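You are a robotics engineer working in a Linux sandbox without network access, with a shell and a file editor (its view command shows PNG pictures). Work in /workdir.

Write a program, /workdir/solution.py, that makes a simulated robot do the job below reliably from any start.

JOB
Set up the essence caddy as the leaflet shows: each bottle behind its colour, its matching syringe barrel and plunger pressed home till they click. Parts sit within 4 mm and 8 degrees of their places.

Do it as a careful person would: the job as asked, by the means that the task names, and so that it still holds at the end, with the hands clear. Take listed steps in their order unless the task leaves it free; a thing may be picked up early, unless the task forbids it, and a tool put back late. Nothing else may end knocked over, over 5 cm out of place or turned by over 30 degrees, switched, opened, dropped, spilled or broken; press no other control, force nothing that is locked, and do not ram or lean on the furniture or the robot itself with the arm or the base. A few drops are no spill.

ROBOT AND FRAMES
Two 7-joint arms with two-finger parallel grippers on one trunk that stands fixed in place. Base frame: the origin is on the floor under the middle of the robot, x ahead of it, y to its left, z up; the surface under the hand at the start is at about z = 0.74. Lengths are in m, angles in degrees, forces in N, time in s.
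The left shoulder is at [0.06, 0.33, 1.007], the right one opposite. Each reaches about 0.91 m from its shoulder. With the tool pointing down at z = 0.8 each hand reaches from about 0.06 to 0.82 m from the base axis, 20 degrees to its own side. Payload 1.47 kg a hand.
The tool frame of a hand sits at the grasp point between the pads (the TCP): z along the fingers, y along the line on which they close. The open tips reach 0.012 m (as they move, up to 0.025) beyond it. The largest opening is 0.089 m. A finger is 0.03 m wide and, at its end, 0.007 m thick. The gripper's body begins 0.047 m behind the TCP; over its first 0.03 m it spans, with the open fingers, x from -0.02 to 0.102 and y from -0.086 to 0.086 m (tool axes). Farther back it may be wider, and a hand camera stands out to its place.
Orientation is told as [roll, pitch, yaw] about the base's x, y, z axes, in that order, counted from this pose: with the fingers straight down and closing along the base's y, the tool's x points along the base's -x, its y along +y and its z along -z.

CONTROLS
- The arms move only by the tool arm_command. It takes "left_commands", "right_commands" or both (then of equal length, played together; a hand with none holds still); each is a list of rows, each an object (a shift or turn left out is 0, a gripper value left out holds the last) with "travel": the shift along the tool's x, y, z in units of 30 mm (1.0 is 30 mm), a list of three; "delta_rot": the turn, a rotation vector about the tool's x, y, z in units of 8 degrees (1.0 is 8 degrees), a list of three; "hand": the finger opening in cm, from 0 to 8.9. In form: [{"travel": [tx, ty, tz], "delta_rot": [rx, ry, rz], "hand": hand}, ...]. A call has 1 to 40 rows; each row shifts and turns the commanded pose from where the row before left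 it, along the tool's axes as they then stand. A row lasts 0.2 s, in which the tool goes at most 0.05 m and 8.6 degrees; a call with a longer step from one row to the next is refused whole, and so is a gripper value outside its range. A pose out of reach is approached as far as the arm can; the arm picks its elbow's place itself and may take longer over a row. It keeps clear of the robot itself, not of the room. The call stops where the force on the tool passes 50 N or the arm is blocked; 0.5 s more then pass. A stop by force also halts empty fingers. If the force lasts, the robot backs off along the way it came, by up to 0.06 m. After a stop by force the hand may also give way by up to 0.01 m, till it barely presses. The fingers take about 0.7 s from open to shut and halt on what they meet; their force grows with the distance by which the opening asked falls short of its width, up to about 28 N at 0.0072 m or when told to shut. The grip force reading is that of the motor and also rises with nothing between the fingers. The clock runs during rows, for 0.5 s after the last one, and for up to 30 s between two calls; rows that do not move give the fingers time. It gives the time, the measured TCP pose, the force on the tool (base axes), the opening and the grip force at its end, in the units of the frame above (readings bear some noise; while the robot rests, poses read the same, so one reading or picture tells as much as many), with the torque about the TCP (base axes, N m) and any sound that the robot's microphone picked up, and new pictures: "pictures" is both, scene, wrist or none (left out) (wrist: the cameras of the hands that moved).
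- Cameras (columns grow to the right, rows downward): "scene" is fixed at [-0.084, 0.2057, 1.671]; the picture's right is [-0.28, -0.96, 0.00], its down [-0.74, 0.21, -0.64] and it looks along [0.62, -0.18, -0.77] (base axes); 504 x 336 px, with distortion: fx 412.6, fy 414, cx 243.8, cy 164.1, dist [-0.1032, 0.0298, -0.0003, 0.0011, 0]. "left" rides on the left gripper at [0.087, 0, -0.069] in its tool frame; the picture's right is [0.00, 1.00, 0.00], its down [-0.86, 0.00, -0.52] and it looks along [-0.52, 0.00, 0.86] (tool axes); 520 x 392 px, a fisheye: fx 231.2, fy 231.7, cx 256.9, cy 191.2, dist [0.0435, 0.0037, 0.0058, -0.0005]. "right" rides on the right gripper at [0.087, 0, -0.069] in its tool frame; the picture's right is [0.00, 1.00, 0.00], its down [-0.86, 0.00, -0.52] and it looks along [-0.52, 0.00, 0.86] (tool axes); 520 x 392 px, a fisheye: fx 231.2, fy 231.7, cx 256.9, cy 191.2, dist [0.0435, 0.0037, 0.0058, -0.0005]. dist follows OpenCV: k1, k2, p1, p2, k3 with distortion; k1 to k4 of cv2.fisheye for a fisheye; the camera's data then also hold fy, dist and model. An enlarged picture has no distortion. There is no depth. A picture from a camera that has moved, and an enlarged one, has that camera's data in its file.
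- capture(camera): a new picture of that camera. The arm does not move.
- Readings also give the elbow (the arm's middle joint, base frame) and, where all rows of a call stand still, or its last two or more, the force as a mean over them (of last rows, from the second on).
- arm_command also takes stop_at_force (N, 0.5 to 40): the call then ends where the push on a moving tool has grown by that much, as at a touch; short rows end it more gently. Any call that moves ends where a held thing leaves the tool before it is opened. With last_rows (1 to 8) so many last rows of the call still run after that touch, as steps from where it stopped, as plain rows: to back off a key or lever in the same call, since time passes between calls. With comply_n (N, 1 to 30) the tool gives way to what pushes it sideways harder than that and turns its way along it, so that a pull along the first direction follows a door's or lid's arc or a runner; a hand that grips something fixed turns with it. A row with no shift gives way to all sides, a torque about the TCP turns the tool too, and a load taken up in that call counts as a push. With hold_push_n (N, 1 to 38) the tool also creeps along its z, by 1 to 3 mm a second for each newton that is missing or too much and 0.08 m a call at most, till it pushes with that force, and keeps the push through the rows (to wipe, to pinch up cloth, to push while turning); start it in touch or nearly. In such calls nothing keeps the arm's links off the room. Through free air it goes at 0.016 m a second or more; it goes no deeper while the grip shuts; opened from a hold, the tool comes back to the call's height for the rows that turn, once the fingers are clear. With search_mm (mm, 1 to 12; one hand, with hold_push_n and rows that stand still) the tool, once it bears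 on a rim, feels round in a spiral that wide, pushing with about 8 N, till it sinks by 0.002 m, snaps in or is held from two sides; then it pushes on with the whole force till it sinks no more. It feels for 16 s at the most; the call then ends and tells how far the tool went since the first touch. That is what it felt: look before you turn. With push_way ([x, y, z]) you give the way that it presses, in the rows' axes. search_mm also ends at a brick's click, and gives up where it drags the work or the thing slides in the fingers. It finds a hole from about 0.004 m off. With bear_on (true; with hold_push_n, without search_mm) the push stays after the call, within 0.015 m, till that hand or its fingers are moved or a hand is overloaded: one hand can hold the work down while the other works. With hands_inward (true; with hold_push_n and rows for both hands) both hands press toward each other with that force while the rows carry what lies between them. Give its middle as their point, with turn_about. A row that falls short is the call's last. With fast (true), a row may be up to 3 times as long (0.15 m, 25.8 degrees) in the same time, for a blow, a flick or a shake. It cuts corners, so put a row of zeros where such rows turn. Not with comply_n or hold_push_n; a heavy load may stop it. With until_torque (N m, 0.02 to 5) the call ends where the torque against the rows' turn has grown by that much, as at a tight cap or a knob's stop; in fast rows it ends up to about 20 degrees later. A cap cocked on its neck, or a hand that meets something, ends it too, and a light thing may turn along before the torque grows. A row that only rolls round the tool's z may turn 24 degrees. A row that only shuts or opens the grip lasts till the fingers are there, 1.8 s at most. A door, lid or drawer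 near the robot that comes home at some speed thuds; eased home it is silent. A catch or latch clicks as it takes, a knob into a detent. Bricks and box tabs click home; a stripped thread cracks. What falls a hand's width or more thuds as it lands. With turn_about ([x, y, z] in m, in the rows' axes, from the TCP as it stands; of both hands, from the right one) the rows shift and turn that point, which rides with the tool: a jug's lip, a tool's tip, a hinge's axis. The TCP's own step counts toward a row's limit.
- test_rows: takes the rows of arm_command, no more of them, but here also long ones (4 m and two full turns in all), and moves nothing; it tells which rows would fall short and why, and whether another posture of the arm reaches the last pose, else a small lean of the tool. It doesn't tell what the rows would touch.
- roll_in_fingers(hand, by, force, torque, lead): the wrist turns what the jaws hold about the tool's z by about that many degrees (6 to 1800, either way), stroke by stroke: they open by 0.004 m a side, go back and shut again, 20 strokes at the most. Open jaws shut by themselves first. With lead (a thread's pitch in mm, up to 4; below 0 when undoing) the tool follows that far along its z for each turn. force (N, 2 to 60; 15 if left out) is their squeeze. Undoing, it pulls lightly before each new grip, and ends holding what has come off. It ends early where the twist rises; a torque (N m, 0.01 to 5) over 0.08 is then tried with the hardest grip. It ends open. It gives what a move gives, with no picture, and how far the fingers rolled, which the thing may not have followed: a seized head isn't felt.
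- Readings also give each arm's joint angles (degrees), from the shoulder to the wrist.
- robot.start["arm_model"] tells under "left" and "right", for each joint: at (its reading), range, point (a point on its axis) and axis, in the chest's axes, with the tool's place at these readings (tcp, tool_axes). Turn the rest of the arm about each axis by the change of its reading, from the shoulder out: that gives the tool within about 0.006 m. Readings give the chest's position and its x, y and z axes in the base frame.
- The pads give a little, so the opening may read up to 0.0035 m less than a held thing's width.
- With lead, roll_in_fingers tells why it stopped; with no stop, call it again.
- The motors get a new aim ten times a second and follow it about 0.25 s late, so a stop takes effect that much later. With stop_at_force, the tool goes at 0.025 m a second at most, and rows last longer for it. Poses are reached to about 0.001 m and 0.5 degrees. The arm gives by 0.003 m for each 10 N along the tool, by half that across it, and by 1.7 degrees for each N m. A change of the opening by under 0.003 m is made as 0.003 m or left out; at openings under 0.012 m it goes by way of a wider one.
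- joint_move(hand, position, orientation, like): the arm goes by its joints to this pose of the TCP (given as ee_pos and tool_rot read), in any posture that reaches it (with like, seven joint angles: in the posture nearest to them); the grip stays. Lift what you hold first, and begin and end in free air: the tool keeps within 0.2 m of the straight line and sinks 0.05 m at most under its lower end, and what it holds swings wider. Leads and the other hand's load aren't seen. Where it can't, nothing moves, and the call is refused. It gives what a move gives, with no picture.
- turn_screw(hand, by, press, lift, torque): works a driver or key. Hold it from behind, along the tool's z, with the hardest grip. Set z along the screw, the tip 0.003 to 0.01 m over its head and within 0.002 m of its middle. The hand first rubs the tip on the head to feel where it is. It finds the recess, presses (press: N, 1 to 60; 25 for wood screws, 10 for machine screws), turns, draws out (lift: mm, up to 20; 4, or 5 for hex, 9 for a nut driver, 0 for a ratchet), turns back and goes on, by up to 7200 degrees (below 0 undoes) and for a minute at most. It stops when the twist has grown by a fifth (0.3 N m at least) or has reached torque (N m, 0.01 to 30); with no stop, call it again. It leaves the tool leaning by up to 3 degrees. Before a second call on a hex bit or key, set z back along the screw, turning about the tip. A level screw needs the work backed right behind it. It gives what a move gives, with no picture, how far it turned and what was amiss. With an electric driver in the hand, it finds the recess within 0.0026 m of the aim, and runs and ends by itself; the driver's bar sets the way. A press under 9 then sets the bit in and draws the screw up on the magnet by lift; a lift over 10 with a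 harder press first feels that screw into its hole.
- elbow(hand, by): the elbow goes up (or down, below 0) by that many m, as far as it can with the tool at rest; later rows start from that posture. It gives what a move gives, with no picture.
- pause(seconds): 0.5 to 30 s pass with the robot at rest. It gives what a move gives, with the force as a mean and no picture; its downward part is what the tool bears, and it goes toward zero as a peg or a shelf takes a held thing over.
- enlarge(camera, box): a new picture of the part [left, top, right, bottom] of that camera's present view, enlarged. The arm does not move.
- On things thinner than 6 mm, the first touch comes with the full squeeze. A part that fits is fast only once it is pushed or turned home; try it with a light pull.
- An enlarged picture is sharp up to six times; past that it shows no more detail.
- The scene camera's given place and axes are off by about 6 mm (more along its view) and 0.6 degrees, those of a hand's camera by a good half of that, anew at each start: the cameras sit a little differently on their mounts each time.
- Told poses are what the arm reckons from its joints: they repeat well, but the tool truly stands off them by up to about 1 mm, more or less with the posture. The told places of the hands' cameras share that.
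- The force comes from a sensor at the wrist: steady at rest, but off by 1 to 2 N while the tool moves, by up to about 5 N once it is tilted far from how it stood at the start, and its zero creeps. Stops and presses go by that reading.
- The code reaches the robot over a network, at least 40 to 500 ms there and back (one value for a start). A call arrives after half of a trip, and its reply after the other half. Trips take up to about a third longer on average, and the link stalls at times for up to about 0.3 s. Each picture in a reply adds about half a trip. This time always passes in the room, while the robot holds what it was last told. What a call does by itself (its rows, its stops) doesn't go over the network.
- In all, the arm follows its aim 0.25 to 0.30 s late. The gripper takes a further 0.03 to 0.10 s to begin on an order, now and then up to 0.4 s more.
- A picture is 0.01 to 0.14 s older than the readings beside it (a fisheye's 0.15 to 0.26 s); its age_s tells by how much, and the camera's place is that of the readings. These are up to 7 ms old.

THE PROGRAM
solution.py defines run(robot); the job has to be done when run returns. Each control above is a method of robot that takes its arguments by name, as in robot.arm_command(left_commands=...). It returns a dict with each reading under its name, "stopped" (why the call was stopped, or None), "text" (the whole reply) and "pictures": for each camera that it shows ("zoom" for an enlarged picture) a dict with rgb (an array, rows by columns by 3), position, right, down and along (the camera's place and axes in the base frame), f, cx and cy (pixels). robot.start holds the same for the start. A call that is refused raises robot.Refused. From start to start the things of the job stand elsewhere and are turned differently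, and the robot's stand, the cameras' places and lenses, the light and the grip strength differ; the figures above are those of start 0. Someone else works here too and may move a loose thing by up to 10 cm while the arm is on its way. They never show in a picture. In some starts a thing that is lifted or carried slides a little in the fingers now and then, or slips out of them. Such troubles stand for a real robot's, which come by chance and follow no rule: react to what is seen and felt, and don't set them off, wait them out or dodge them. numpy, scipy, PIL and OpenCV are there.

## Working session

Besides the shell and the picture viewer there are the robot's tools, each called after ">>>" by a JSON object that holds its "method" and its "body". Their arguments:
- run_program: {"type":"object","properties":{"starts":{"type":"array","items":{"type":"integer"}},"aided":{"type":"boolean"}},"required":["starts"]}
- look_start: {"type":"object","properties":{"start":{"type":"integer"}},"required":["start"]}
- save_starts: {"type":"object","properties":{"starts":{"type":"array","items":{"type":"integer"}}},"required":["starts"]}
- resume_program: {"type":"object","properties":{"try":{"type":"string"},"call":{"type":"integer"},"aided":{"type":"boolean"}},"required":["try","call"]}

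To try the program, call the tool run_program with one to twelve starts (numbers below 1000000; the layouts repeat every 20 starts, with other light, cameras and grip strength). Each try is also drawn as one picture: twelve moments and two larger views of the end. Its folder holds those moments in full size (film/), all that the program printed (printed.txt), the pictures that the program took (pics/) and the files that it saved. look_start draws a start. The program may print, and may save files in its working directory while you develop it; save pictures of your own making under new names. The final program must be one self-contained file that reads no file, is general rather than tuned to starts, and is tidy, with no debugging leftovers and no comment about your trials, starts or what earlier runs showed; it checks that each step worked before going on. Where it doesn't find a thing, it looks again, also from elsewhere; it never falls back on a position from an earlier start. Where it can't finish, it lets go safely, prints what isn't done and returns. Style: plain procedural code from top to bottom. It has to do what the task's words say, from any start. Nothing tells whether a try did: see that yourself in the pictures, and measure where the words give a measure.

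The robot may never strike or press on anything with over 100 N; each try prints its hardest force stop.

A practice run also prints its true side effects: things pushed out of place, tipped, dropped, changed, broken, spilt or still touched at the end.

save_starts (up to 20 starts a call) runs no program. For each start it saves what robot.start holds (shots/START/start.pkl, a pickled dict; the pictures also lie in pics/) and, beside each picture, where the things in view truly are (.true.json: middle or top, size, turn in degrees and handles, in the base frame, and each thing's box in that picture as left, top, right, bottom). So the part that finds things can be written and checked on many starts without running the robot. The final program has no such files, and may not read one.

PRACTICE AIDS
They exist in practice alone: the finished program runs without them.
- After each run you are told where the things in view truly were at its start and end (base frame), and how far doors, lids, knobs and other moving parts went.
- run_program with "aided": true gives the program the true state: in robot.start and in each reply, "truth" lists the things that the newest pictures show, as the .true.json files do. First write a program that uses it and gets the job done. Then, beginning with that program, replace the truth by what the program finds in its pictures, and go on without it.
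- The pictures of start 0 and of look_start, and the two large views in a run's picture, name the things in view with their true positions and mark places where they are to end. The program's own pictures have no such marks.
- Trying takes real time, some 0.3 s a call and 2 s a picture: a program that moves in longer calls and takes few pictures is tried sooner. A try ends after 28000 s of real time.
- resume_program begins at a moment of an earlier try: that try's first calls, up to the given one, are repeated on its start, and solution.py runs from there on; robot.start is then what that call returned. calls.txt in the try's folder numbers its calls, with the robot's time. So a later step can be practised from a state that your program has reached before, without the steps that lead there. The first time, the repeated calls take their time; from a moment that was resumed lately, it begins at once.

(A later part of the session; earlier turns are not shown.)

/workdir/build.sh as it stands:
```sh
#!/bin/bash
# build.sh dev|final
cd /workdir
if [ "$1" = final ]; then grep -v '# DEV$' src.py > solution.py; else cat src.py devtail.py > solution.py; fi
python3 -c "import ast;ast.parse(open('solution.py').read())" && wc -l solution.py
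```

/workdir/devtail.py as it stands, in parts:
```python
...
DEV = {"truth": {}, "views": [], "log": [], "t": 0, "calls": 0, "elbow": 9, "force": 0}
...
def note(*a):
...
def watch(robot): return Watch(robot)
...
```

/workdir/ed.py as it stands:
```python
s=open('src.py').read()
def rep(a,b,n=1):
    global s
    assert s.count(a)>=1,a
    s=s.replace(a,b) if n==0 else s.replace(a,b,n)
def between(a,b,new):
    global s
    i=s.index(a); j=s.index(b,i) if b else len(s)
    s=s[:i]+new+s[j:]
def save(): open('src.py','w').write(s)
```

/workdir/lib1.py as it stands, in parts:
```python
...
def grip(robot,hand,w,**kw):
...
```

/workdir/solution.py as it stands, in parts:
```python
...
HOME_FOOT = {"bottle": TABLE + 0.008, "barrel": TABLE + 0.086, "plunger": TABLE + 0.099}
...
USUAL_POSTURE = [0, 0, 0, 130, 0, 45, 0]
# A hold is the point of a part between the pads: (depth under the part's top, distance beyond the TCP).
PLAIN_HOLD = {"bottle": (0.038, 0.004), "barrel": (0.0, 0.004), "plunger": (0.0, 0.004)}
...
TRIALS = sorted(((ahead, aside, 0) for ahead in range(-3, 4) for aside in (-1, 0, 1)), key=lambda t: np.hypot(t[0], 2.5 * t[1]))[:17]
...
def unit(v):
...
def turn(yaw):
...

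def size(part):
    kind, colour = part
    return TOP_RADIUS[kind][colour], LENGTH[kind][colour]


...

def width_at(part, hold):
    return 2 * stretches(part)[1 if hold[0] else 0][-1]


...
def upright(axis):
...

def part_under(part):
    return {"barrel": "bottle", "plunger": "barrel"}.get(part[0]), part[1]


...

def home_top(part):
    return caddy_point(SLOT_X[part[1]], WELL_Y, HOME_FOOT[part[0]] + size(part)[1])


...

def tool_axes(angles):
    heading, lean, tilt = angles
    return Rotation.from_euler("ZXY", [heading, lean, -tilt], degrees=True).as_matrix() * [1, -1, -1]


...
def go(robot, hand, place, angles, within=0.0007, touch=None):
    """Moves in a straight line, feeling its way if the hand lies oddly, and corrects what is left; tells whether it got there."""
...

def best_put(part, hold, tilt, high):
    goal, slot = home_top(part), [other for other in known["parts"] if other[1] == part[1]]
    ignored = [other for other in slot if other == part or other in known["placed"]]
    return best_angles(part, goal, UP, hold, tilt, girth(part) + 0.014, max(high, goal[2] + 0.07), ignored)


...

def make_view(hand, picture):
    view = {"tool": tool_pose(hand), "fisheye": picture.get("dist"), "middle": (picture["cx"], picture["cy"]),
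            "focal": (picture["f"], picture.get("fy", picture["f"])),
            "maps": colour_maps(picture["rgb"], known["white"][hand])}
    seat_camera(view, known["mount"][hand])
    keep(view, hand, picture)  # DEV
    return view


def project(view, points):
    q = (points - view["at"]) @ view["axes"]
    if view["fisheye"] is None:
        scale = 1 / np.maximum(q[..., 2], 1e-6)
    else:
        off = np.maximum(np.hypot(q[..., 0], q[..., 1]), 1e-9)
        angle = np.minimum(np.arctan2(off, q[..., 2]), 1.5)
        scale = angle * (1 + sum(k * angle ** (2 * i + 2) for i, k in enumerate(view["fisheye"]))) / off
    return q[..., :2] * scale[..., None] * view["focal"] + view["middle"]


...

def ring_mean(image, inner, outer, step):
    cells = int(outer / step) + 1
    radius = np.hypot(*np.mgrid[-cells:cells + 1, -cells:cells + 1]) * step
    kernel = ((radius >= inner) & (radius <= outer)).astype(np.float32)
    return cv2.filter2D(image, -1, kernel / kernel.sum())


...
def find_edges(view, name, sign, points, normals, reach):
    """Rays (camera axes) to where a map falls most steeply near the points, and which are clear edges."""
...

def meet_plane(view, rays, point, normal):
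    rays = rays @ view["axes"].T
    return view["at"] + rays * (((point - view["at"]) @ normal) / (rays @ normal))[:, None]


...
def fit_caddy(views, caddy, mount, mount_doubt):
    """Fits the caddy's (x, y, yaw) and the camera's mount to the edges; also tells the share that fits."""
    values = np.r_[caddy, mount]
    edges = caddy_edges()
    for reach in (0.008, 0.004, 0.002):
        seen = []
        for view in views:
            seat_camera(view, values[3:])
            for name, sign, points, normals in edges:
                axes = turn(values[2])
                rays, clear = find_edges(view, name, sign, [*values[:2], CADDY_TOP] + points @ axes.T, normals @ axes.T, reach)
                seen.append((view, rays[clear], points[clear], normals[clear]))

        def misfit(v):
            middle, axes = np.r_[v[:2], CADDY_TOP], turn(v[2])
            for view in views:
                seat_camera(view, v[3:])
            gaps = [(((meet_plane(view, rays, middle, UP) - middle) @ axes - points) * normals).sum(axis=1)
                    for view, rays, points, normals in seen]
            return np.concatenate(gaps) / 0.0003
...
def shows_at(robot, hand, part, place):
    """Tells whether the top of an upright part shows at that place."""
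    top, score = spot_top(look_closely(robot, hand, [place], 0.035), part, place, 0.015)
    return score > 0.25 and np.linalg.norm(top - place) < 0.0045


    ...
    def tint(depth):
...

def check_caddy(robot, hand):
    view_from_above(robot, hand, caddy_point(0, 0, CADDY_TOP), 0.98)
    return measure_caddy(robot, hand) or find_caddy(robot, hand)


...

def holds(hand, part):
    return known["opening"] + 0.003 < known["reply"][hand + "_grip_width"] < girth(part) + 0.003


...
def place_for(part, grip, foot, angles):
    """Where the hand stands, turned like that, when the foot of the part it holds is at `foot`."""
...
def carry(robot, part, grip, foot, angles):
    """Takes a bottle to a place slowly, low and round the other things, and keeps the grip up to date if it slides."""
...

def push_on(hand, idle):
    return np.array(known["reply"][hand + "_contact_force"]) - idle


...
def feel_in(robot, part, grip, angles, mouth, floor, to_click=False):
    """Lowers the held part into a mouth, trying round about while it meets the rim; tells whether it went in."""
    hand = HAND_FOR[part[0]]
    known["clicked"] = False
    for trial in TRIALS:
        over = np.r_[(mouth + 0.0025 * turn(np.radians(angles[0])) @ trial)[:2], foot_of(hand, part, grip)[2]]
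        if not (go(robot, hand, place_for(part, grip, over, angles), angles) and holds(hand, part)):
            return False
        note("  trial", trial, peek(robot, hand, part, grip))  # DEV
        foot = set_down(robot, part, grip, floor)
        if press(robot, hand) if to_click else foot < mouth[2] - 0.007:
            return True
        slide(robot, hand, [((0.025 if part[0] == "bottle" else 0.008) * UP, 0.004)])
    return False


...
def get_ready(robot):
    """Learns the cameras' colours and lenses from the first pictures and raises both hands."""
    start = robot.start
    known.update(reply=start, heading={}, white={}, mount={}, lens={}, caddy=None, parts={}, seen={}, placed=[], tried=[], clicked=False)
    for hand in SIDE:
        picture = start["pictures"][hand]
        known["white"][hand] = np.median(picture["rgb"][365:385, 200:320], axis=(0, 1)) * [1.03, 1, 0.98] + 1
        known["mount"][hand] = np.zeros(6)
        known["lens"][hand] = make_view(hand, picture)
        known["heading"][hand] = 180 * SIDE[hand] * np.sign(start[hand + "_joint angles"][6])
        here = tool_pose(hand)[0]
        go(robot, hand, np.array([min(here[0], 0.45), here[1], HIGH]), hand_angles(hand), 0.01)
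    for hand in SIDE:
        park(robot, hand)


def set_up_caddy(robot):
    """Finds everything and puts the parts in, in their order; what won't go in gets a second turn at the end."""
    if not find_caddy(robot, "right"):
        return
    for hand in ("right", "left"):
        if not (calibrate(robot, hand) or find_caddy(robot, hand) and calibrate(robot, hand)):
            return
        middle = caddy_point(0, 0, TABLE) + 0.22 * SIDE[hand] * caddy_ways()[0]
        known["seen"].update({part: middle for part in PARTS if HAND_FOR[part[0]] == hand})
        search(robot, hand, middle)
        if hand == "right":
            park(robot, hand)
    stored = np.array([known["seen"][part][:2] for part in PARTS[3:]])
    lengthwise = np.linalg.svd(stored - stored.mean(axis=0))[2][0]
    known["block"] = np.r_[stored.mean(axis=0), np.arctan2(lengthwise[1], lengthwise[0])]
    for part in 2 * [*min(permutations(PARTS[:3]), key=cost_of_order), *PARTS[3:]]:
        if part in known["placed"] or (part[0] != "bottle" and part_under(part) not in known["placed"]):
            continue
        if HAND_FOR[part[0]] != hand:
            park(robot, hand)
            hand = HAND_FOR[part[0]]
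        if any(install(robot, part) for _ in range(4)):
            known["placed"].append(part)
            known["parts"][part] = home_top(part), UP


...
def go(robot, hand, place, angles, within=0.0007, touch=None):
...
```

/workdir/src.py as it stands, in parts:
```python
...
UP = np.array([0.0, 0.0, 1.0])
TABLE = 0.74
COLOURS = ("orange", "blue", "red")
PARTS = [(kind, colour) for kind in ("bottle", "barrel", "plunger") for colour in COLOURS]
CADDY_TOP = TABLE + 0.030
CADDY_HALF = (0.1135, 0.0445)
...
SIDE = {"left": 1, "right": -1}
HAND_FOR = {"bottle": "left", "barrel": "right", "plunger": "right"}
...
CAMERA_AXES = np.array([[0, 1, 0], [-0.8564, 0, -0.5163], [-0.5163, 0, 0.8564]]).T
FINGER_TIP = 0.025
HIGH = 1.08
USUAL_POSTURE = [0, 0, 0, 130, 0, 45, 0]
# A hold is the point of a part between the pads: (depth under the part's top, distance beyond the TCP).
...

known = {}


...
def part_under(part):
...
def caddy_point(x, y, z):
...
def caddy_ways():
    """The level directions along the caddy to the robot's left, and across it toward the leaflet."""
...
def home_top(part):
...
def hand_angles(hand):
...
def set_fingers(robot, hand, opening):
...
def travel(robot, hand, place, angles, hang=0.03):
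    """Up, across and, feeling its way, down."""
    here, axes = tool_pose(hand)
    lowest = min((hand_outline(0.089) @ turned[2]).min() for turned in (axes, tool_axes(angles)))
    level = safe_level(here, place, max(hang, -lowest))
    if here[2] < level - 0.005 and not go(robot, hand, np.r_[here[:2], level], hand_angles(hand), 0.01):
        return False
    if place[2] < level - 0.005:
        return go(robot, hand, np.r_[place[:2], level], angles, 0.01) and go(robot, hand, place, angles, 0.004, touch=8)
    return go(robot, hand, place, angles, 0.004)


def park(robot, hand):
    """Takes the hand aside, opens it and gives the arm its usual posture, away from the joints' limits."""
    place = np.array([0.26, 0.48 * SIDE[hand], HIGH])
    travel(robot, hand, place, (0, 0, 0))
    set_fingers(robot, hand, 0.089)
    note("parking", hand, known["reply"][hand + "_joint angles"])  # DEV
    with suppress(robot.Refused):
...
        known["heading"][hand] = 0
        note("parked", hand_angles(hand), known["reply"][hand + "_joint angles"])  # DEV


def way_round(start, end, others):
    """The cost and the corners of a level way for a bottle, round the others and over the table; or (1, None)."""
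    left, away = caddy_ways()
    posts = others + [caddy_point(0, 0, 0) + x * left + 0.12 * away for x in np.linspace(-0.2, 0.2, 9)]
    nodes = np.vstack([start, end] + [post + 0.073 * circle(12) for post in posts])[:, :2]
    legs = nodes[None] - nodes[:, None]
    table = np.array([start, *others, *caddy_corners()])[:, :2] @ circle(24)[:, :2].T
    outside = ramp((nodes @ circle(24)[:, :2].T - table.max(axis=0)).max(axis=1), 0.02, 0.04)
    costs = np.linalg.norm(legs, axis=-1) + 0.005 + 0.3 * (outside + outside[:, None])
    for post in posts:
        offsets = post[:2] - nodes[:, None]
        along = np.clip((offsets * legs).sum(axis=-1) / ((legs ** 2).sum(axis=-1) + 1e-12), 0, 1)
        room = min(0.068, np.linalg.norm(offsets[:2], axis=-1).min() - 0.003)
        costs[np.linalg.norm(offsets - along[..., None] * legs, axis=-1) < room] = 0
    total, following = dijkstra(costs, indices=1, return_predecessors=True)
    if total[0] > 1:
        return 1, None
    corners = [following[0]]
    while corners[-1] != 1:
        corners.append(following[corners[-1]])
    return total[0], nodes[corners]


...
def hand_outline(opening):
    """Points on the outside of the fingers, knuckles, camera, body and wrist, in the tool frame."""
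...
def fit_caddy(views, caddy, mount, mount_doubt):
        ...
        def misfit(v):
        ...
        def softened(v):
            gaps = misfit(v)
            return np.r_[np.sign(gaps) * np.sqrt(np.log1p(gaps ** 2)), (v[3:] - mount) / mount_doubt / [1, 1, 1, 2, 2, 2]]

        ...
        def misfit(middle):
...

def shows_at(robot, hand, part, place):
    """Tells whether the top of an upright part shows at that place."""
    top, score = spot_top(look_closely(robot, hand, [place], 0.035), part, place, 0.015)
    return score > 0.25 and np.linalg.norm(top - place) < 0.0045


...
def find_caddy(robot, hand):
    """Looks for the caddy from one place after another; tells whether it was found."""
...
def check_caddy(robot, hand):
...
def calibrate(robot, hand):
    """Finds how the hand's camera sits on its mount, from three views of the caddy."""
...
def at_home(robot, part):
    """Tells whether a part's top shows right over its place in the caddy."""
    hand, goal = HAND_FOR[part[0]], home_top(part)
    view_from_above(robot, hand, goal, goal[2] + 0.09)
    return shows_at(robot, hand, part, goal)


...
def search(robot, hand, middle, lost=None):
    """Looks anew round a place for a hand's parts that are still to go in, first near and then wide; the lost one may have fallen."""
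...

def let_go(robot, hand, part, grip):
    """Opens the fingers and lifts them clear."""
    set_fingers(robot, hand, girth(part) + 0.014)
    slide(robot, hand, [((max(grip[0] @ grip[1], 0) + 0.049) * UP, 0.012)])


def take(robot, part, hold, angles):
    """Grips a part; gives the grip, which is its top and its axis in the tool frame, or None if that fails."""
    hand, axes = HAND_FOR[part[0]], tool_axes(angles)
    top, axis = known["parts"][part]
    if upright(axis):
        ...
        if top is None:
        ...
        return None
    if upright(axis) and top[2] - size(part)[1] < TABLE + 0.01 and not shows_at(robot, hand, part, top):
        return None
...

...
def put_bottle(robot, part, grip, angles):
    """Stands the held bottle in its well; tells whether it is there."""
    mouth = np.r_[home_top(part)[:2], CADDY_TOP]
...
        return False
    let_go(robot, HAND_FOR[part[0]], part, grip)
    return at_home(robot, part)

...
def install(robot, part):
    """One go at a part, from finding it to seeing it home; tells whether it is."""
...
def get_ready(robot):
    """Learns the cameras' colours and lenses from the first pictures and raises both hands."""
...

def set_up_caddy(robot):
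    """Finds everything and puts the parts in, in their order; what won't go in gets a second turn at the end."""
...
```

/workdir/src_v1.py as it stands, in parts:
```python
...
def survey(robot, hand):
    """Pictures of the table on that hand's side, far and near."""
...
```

View /workdir/a.png

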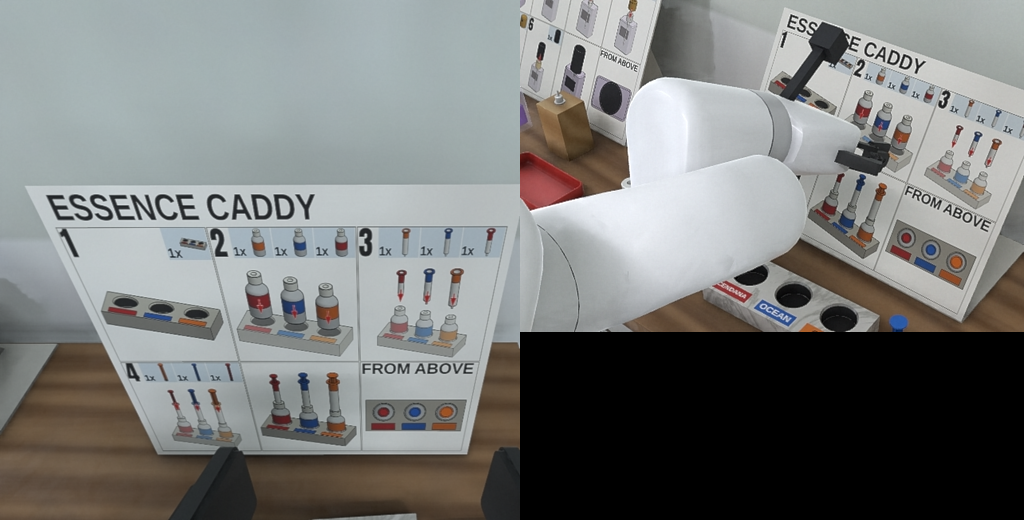

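```bash
cd /workdir; cat > e4.py <<'E'
exec(open('ed.py').read())
between('def park(robot, hand)','def way_round(','''def park(robot):
    """Takes both hands aside, opens them and gives the arms their usual posture, away from the joints' limits."""
    for hand, side in SIDE.items():
        place = np.array([0.26, 0.48 * side, HIGH])
        travel(robot, hand, place, (0, 0, 0))
        set_fingers(robot, hand, WIDE_OPEN)
        note("parking", hand, known["reply"][hand + "_joint angles"])  # DEV
        with suppress(robot.Refused):
            known["reply"] = robot.joint_move(hand=hand, position=place.tolist(), orientation=[0, 0, 180], like=USUAL_POSTURE)
            known["heading"][hand] = 0
            note("parked", hand_angles(hand), known["reply"][hand + "_joint angles"])  # DEV


''')
rep('FINGER_TIP = 0.025\n','FINGER_TIP = 0.025\nWIDE_OPEN = 0.089\n')
rep('hand_outline(0.089)','hand_outline(WIDE_OPEN)')
rep('set_fingers(robot, hand, 0.089)','set_fingers(robot, hand, WIDE_OPEN)')
rep('''    park(robot, hand)
    if (lost or''','''    park(robot)
    if (lost or''')
rep('''hand_angles(hand), 0.01)
    for hand in SIDE:
        park(robot, hand)
''','''hand_angles(hand), 0.01)
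''')
between('def set_up_caddy(robot)',None,'''def survey(robot):
    """Finds the caddy, how the cameras sit, the parts and their block; tells whether the work can begin."""
    for hand in ("right", "left"):
        park(robot)
        if not any(find_caddy(robot, hand) and calibrate(robot, hand) for _ in range(2)):
            return False
        middle = caddy_point(0, 0, TABLE) + 0.22 * SIDE[hand] * caddy_ways()[0]
        known["seen"].update({part: middle for part in PARTS if HAND_FOR[part[0]] == hand})
        search(robot, hand, middle)
    stored = np.array([known["seen"][part][:2] for part in SYRINGE_PARTS])
    lengthwise = np.linalg.svd(stored - stored.mean(axis=0))[2][0]
    known["block"] = np.r_[stored.mean(axis=0), np.arctan2(lengthwise[1], lengthwise[0])]
    return True


def set_up_caddy(robot):
    """Puts the parts in, in the leaflet's order; what won't go in gets a second turn at the end."""
    bottles = min(permutations(BOTTLES), key=cost_of_order)
    for part in 2 * [*bottles, *SYRINGE_PARTS]:
        due = part not in known["placed"] and (part in BOTTLES or part_under(part) in known["placed"])
        if due and any(install(robot, part) for _ in range(4)):
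            known["placed"].append(part)
            known["parts"][part] = home_top(part), UP


def run(robot):
    robot = watch(robot)  # DEV
    get_ready(robot)
    if survey(robot):
        set_up_caddy(robot)
    park(robot)
    missing = [f"{colour} {kind}" for kind, colour in PARTS if (kind, colour) not in known["placed"]]
    print("Not done: " + ", ".join(missing) if missing else "The caddy is set up.")
''')
rep('''PARTS = [(kind, colour) for kind in ("bottle", "barrel", "plunger") for colour in COLOURS]
''','''BOTTLES = [("bottle", colour) for colour in COLOURS]
SYRINGE_PARTS = [(kind, colour) for kind in ("barrel", "plunger") for colour in COLOURS]
PARTS = BOTTLES + SYRINGE_PARTS
''')
rep('''def shows_at(robot, hand, part, place):
    """Tells whether the top of an upright part shows at that place."""''','''def shows_at(robot, hand, part, place, least_score):
    """Tells whether the top of an upright part shows at that place."""''')
rep('return score > 0.25 and np','return score > least_score and np')
rep('return shows_at(robot, hand, part, goal)','return shows_at(robot, hand, part, goal, 0.55)')
rep('not shows_at(robot, hand, part, top):','not shows_at(robot, hand, part, top, 0.2):')
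rep('''    let_go(robot, HAND_FOR[part[0]], part, grip)
    return at_home(robot, part)''','''    let_go(robot, hand, part, grip)
    return check_caddy(robot, hand) and at_home(robot, part)''')
rep('''    mouth = np.r_[home_top(part)[:2], CADDY_TOP]
    if not (carry''','''    hand, mouth = HAND_FOR[part[0]], np.r_[home_top(part)[:2], CADDY_TOP]
    if not (carry''')
rep('''known = {}
''','''# ---- What the program has learnt so far:
# reply: the last readings            heading: each hand's heading, counted on past a half turn
# opening: the opening last asked     clicked: whether a click was heard
# white, lens, mount: for each hand's camera its white, its lens and how it sits on its mount
# caddy, block: their (x, y, yaw)     parts: the (top, axis) of each part whose place is known
# seen: where each part was last      placed: the parts that are home       tried: the holds tried
known = {}
''')
save()
E
python3 e4.py; grep -n "park(" src.py; python3 - <<'E'
import glob,re,numpy as np
A=[]
for f in sorted(glob.glob('/workdir/runs/0[23]*/log.txt')):
    L=open(f).read().split('\n')
    for i,(a,b) in enumerate(zip(L,L[1:])):
        m=re.search(r"spot top \('bottle'.*?\) score ([\d.]+) ERR \[(.*?)\]",a)
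        if m and i and 'set down' in L[i-1]: A.append((float(m[1]),np.hypot(*np.array(m[2].split(),float)[:2])))
A=np.array(A); print(len(A),np.sort(A[:,0])[:8],np.sort(A[:,1])[-5:])
E
```

```text
239:def park(robot):
1084:    park(robot)
1126:        park(robot)
1153:    park(robot)
171 [0.4  0.99 1.   1.   1.   1.   1.   1.  ] [ 2.90172363  3.00665928  3.02654919  3.16227766 21.914607  ]
```

```bash
cd /workdir; cat > e5.py <<'E'
exec(open('ed.py').read())
rep('''    for hand in ("right", "left"):
        park(robot)
        if not any(find_caddy(robot, hand) and calibrate(robot, hand) for _ in range(2)):
            return False
''','''    if not find_caddy(robot, "right"):
        return False
    for hand in ("right", "left"):
        if not (calibrate(robot, hand) or find_caddy(robot, hand) and calibrate(robot, hand)):
            return False
''')
rep('''        search(robot, hand, middle)
    stored''','''        search(robot, hand, middle)
        park(robot)
    stored''')
rep('''hand_angles(hand), 0.01)


def survey''','''hand_angles(hand), 0.01)
    park(robot)


def survey''')
rep('and raises both hands."""','and takes both hands up and aside."""')
rep('< 0.0045','< 0.005')
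save()
E
python3 e5.py; ./build.sh final; awk 'length>130' solution.py | wc -l; awk '{print length}' solution.py | sort -n | tail -3; python3 -m pyflakes solution.py 2>&1 | head; python3 - <<'E'
import ast,re
s=open('/workdir/solution.py').read()
t=ast.parse(s)
names=[n.name for n in t.body if isinstance(n,ast.FunctionDef)]+[x.id for n in t.body if isinstance(n,ast.Assign) for tt in n.targets for x in ast.walk(tt) if isinstance(x,ast.Name)]
print([n for n in names if len(re.findall(r'\b'+n+r'\b',s))<2])
print([n.name for n in t.body if isinstance(n,ast.FunctionDef) and not ast.get_docstring(n)])
E
awk 'length>125 {print FNR": "$0}' solution.py
```

```text
1135 solution.py
9
135
137
138
python3.13: No module named pyflakes
['run']
['ramp', 'unit', 'turn', 'size', 'girth', 'width_at', 'opening_for', 'upright', 'part_under', 'circle', 'caddy_point', 'caddy_corners', 'home_top', 'tool_axes', 'tool_pose', 'angles_of', 'hand_angles', 'set_fingers', 'shoulder', 'bearing', 'best_put', 'make_view', 'project', 'look', 'plane_grid', 'flatten', 'ring_mean', 'meet_plane', 'check_caddy', 'holds', 'foot_of', 'push_on', 'run']
50: TRIALS = sorted(((ahead, aside, 0) for ahead in range(-3, 4) for aside in (-1, 0, 1)), key=lambda t: np.hypot(t[0], 2.5 * t[1]))[:17]
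178:     """Moves in a straight line, feeling its way if the hand lies oddly, and corrects what is left; tells whether it got there."""
246:             known["reply"] = robot.joint_move(hand=hand, position=place.tolist(), orientation=[0, 0, 180], like=USUAL_POSTURE)
297:     return min(0.645 - np.linalg.norm(wrist), np.linalg.norm(wrist) - 0.18, np.linalg.norm(wrist[:2]) - 0.14, 0.3 + SIDE[hand] * place[1])
363:     """The (hold, tilt) pairs for a part that is hard to get at, with its top clear of the palm and its flange of the pads."""
385:             unsure = (hold[1] / 0.004) ** 2 + 40 * (hold[0] == 0 and not upright(axis)) + 10 * known["tried"].count((part, hold, tilt))
566:     return random.choice(seeds, len(axes), p=weights / weights.sum()) + random.uniform(first, last, (len(axes), 1)) * axes, axes
578:         tops, axes = (tops[best, None] + shift).reshape(-1, 3), unit(axes[best, None] + (shift - swing) / size(part)[1]).reshape(-1, 3)
662:                 rays, clear = find_edges(view, name, sign, [*values[:2], CADDY_TOP] + points @ axes.T, normals @ axes.T, reach)
746:     score = np.mean([tint(first + d) - tint(first - d) + tint(last - d) - tint(last + d) for d in (0.001, 0.002, 0.004)], axis=0) / 2
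783:     for x, y, tilt in ((0.44, 0.06, 15), (0.46, 0.06, 40), (0.34, 0.0, 5), (0.45, -0.1, 20), (0.42, 0.25, 25), (0.5, -0.05, 45)):
849:     """Looks anew round a place for a hand's parts that are still to go in, first near and then wide; the lost one may have fallen."""
931:         if not (go(robot, hand, place_for(part, grip, np.r_[stop, level], turned), turned, 0.004, touch=6) and holds(hand, part)):
988:     if not (carry(robot, part, grip, mouth + 0.025 * UP, angles) and feel_in(robot, part, grip, angles, mouth, HOME_FOOT["bottle"])):
995:     """Brings the held part over the mouth that it goes into, measured anew unless the part hides it; gives that mouth, or None."""
1090:     known.update(reply=start, heading={}, white={}, mount={}, lens={}, caddy=None, parts={}, seen={}, placed=[], tried=[], clicked=False)
```

```bash
cd /workdir; cat > e6.py <<'E'
exec(open('ed.py').read())
rep('''TRIALS = sorted(((ahead, aside, 0) for ahead in range(-3, 4) for aside in (-1, 0, 1)), key=lambda t: np.hypot(t[0], 2.5 * t[1]))[:17]
''','''PROBES = sorted(((ahead, aside, 0) for ahead in range(-3, 4) for aside in (-1, 0, 1)),
                key=lambda probe: np.hypot(probe[0], 2.5 * probe[1]))[:17]
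''')
rep('for trial in TRIALS:','for probe in PROBES:')
rep('@ trial)[:2]','@ probe)[:2]')
rep('note("  trial", trial,','note("  trial", probe,')
rep('"""Moves in a straight line, feeling its way if the hand lies oddly, and corrects what is left; tells whether it got there."""',
    '"""Moves straight, feeling its way if the hand lies oddly, and corrects what is left; tells whether it arrived."""')
rep('''robot.joint_move(hand=hand, position=place.tolist(), orientation=[0, 0, 180], like=USUAL_POSTURE)''',
    '''robot.joint_move(hand=hand, position=place.tolist(), orientation=[0, 0, 180],
                                              like=USUAL_POSTURE)''')
rep('''    return min(0.645 - np.linalg.norm(wrist), np.linalg.norm(wrist) - 0.18, np.linalg.norm(wrist[:2]) - 0.14, 0.3 + SIDE[hand] * place[1])
''','''    stretch = np.linalg.norm(wrist)
    return min(0.645 - stretch, stretch - 0.18, np.linalg.norm(wrist[:2]) - 0.14, 0.3 + SIDE[hand] * place[1])
''')
rep('"""The (hold, tilt) pairs for a part that is hard to get at, with its top clear of the palm and its flange of the pads."""',
    '"""The (hold, tilt) pairs for a part that is hard to get at; its top clears the palm, its flange the pads."""')
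rep('''            unsure = (hold[1] / 0.004) ** 2 + 40 * (hold[0] == 0 and not upright(axis)) + 10 * known["tried"].count((part, hold, tilt))
            options.append((take_cost + put_cost + unsure, hold, tilt, take_angles, put_angles))
''','''            unsure = (hold[1] / 0.004) ** 2 + 40 * (hold[0] == 0 and not upright(axis))
            repeated = 10 * known["tried"].count((part, hold, tilt))
            options.append((take_cost + put_cost + unsure + repeated, hold, tilt, take_angles, put_angles))
''')
rep('''    return random.choice(seeds, len(axes), p=weights / weights.sum()) + random.uniform(first, last, (len(axes), 1)) * axes, axes
''','''    through = random.choice(seeds, len(axes), p=weights / weights.sum())
    return through + random.uniform(first, last, (len(axes), 1)) * axes, axes
''')
rep('''        tops, axes = (tops[best, None] + shift).reshape(-1, 3), unit(axes[best, None] + (shift - swing) / size(part)[1]).reshape(-1, 3)
''','''        tops = (tops[best, None] + shift).reshape(-1, 3)
        axes = unit(axes[best, None] + (shift - swing) / size(part)[1]).reshape(-1, 3)
''')
rep('''            for name, sign, points, normals in edges:
                axes = turn(values[2])
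                rays, clear = find_edges(view, name, sign, [*values[:2], CADDY_TOP] + points @ axes.T, normals @ axes.T, reach)
''','''            middle, axes = np.r_[values[:2], CADDY_TOP], turn(values[2])
            for name, sign, points, normals in edges:
                rays, clear = find_edges(view, name, sign, middle + points @ axes.T, normals @ axes.T, reach)
''')
rep('''    score = np.mean([tint(first + d) - tint(first - d) + tint(last - d) - tint(last + d) for d in (0.001, 0.002, 0.004)], axis=0) / 2
''','''    score = sum(tint(first + d) - tint(first - d) + tint(last - d) - tint(last + d) for d in (0.001, 0.002, 0.004)) / 6
''')
rep('''    for x, y, tilt in ((0.44, 0.06, 15), (0.46, 0.06, 40), (0.34, 0.0, 5), (0.45, -0.1, 20), (0.42, 0.25, 25), (0.5, -0.05, 45)):
''','''    for x, y, tilt in LOOKOUTS:
''')
rep('''# A hold is the point''','''# From where a hand looks over the table: (x, y toward its own side, tilt).
LOOKOUTS = [(0.44, 0.06, 15), (0.46, 0.06, 40), (0.34, 0.0, 5), (0.45, -0.1, 20), (0.42, 0.25, 25), (0.5, -0.05, 45)]
# A hold is the point''')
rep('"""Looks anew round a place for a hand\'s parts that are still to go in, first near and then wide; the lost one may have fallen."""',
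    '"""Looks round a place, near and then wide, for a hand\'s parts that are still to go in; a lost one may lie fallen."""')
rep('''        if not (go(robot, hand, place_for(part, grip, np.r_[stop, level], turned), turned, 0.004, touch=6) and holds(hand, part)):
''','''        place = place_for(part, grip, np.r_[stop, level], turned)
        if not (go(robot, hand, place, turned, 0.004, touch=6) and holds(hand, part)):
''')
rep('''    if not (carry(robot, part, grip, mouth + 0.025 * UP, angles) and feel_in(robot, part, grip, angles, mouth, HOME_FOOT["bottle"])):
''','''    if not (carry(robot, part, grip, mouth + 0.025 * UP, angles)
            and feel_in(robot, part, grip, angles, mouth, HOME_FOOT["bottle"])):
''')
rep('"""Brings the held part over the mouth that it goes into, measured anew unless the part hides it; gives that mouth, or None."""',
    '"""Brings the held part over its mouth, measured anew unless the part hides it; gives that mouth, or None."""')
rep('''    known.update(reply=start, heading={}, white={}, mount={}, lens={}, caddy=None, parts={}, seen={}, placed=[], tried=[], clicked=False)
''','''    known.update(reply=start, heading={}, clicked=False, white={}, lens={}, mount={},
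                 caddy=None, parts={}, seen={}, placed=[], tried=[])
''')
for name,doc in [('def size(part):',"The radius of a part's top, and its length."),
 ('def width_at(part, hold):',"How wide a part is where it is held."),
 ('def part_under(part):',"The part that this one goes into."),
 ('def home_top(part):',"Where a part's top is once it is home."),
 ('def tool_axes(angles):',"The tool's axes, as columns, for a hand's angles."),
 ('def best_put(part, hold, tilt, high):',"The cheapest (cost, hand angles) for holding a part at its home."),
 ('def make_view(hand, picture):',"A picture's colour maps, with its lens and the place of its camera."),
 ('def project(view, points):',"The pixels at which points in the room show."),
 ('def meet_plane(view, rays, point, normal):',"Where rays (camera axes) meet a plane."),
 ('def check_caddy(robot, hand):',"Looks whether the caddy still stands where it did, else finds it anew; tells whether its place is known."),
 ('def holds(hand, part):',"Tells whether the fingers have halted on something as wide as that part."),
 ('def push_on(hand, idle):',"The force on the hand, beyond an idle reading."),
 ('def ring_mean(image, inner, outer, step):',"For each cell, the mean over a ring round it."),
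 ]:
    rep(name+'\n',name+'\n    """'+doc+'"""\n')
save()
E
python3 e6.py; ./build.sh final; awk 'length>120 {print FNR": "$0}' solution.py; python3 - <<'E'
import ast
t=ast.parse(open('/workdir/solution.py').read())
for f in t.body:
    if isinstance(f,ast.FunctionDef):
        st={x.id for x in ast.walk(f) if isinstance(x,ast.Name) and isinstance(x.ctx,ast.Store)}|{a.arg for a in f.args.args}
        ld={x.id for x in ast.walk(f) if isinstance(x,ast.Name) and isinstance(x.ctx,ast.Load)}
        if st-ld-{'_'}: print(f.name,st-ld)
E
```

```text
1159 solution.py
387:     """The cheapest (cost, hold, hand angles for taking a part, and for putting it in); what was tried before costs more."""
565:             hidden = np.linalg.norm(radial + depths * (sight / facing.clip(1e-3) - axes), axis=-1) < size(part)[0] - 0.001
586:     """The likeliest (score, top, axis) of a part that may lie, lean or stand anyhow: guesses improve by random steps."""
693:             return np.r_[np.sign(gaps) * np.sqrt(np.log1p(gaps ** 2)), (v[3:] - mount) / mount_doubt / [1, 1, 1, 2, 2, 2]]
868:     """Looks round a place, near and then wide, for a hand's parts that are still to go in; a lost one may lie fallen."""
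1044:     """Pushes down with the shut fingertips on a part whose top is at that place or under it; tells whether it clicked."""
```

```bash
cd /workdir; cat > e7.py <<'E'
exec(open('ed.py').read())
rep('"""The cheapest (cost, hold, hand angles for taking a part, and for putting it in); what was tried before costs more."""',
    '"""The cheapest (cost, hold, hand angles for taking a part, and for putting it in); a repeat costs more."""')
rep('''            hidden = np.linalg.norm(radial + depths * (sight / facing.clip(1e-3) - axes), axis=-1) < size(part)[0] - 0.001
            gain = gain + np.where(hidden & (first > 0), 0.3,''','''            past_top = np.linalg.norm(radial + depths * (sight / facing.clip(1e-3) - axes), axis=-1)
            hidden = (past_top < size(part)[0] - 0.001) & (first > 0)
            gain = gain + np.where(hidden, 0.3,''')
rep('"""The likeliest (score, top, axis) of a part that may lie, lean or stand anyhow: guesses improve by random steps."""',
    '"""The likeliest (score, top, axis) of a part that may lie, lean or stand; guesses improve by random steps."""')
rep('''            gaps = misfit(v)
            return np.r_[np.sign(gaps) * np.sqrt(np.log1p(gaps ** 2)), (v[3:] - mount) / mount_doubt / [1, 1, 1, 2, 2, 2]]''',
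'''            gaps, drift = misfit(v), (v[3:] - mount) / mount_doubt / [1, 1, 1, 2, 2, 2]
            return np.r_[np.sign(gaps) * np.sqrt(np.log1p(gaps ** 2)), drift]''')
rep('"""Looks round a place, near and then wide, for a hand\'s parts that are still to go in; a lost one may lie fallen."""',
    '"""Looks round a place, near and then wide, for a hand\'s waiting parts; a lost one may have fallen."""')
rep('"""Pushes down with the shut fingertips on a part whose top is at that place or under it; tells whether it clicked."""',
    '"""Pushes with the shut fingertips on a part whose top is at that place or under it; tells whether it clicked."""')
save()
E
python3 e7.py; ./build.sh final; awk 'length>120 {print FNR": "$0}' solution.py; cp src.py src_v4.py; ./build.sh dev; cat >> solution.py <<'E'
real_put = put_bottle
def put_bottle(robot, part, grip, angles):
    if part[1] == "blue": grip[0] += 0.018 * grip[1]
    return real_put(robot, part, grip, angles)
E
```

```text
1160 solution.py
1254 solution.py
```

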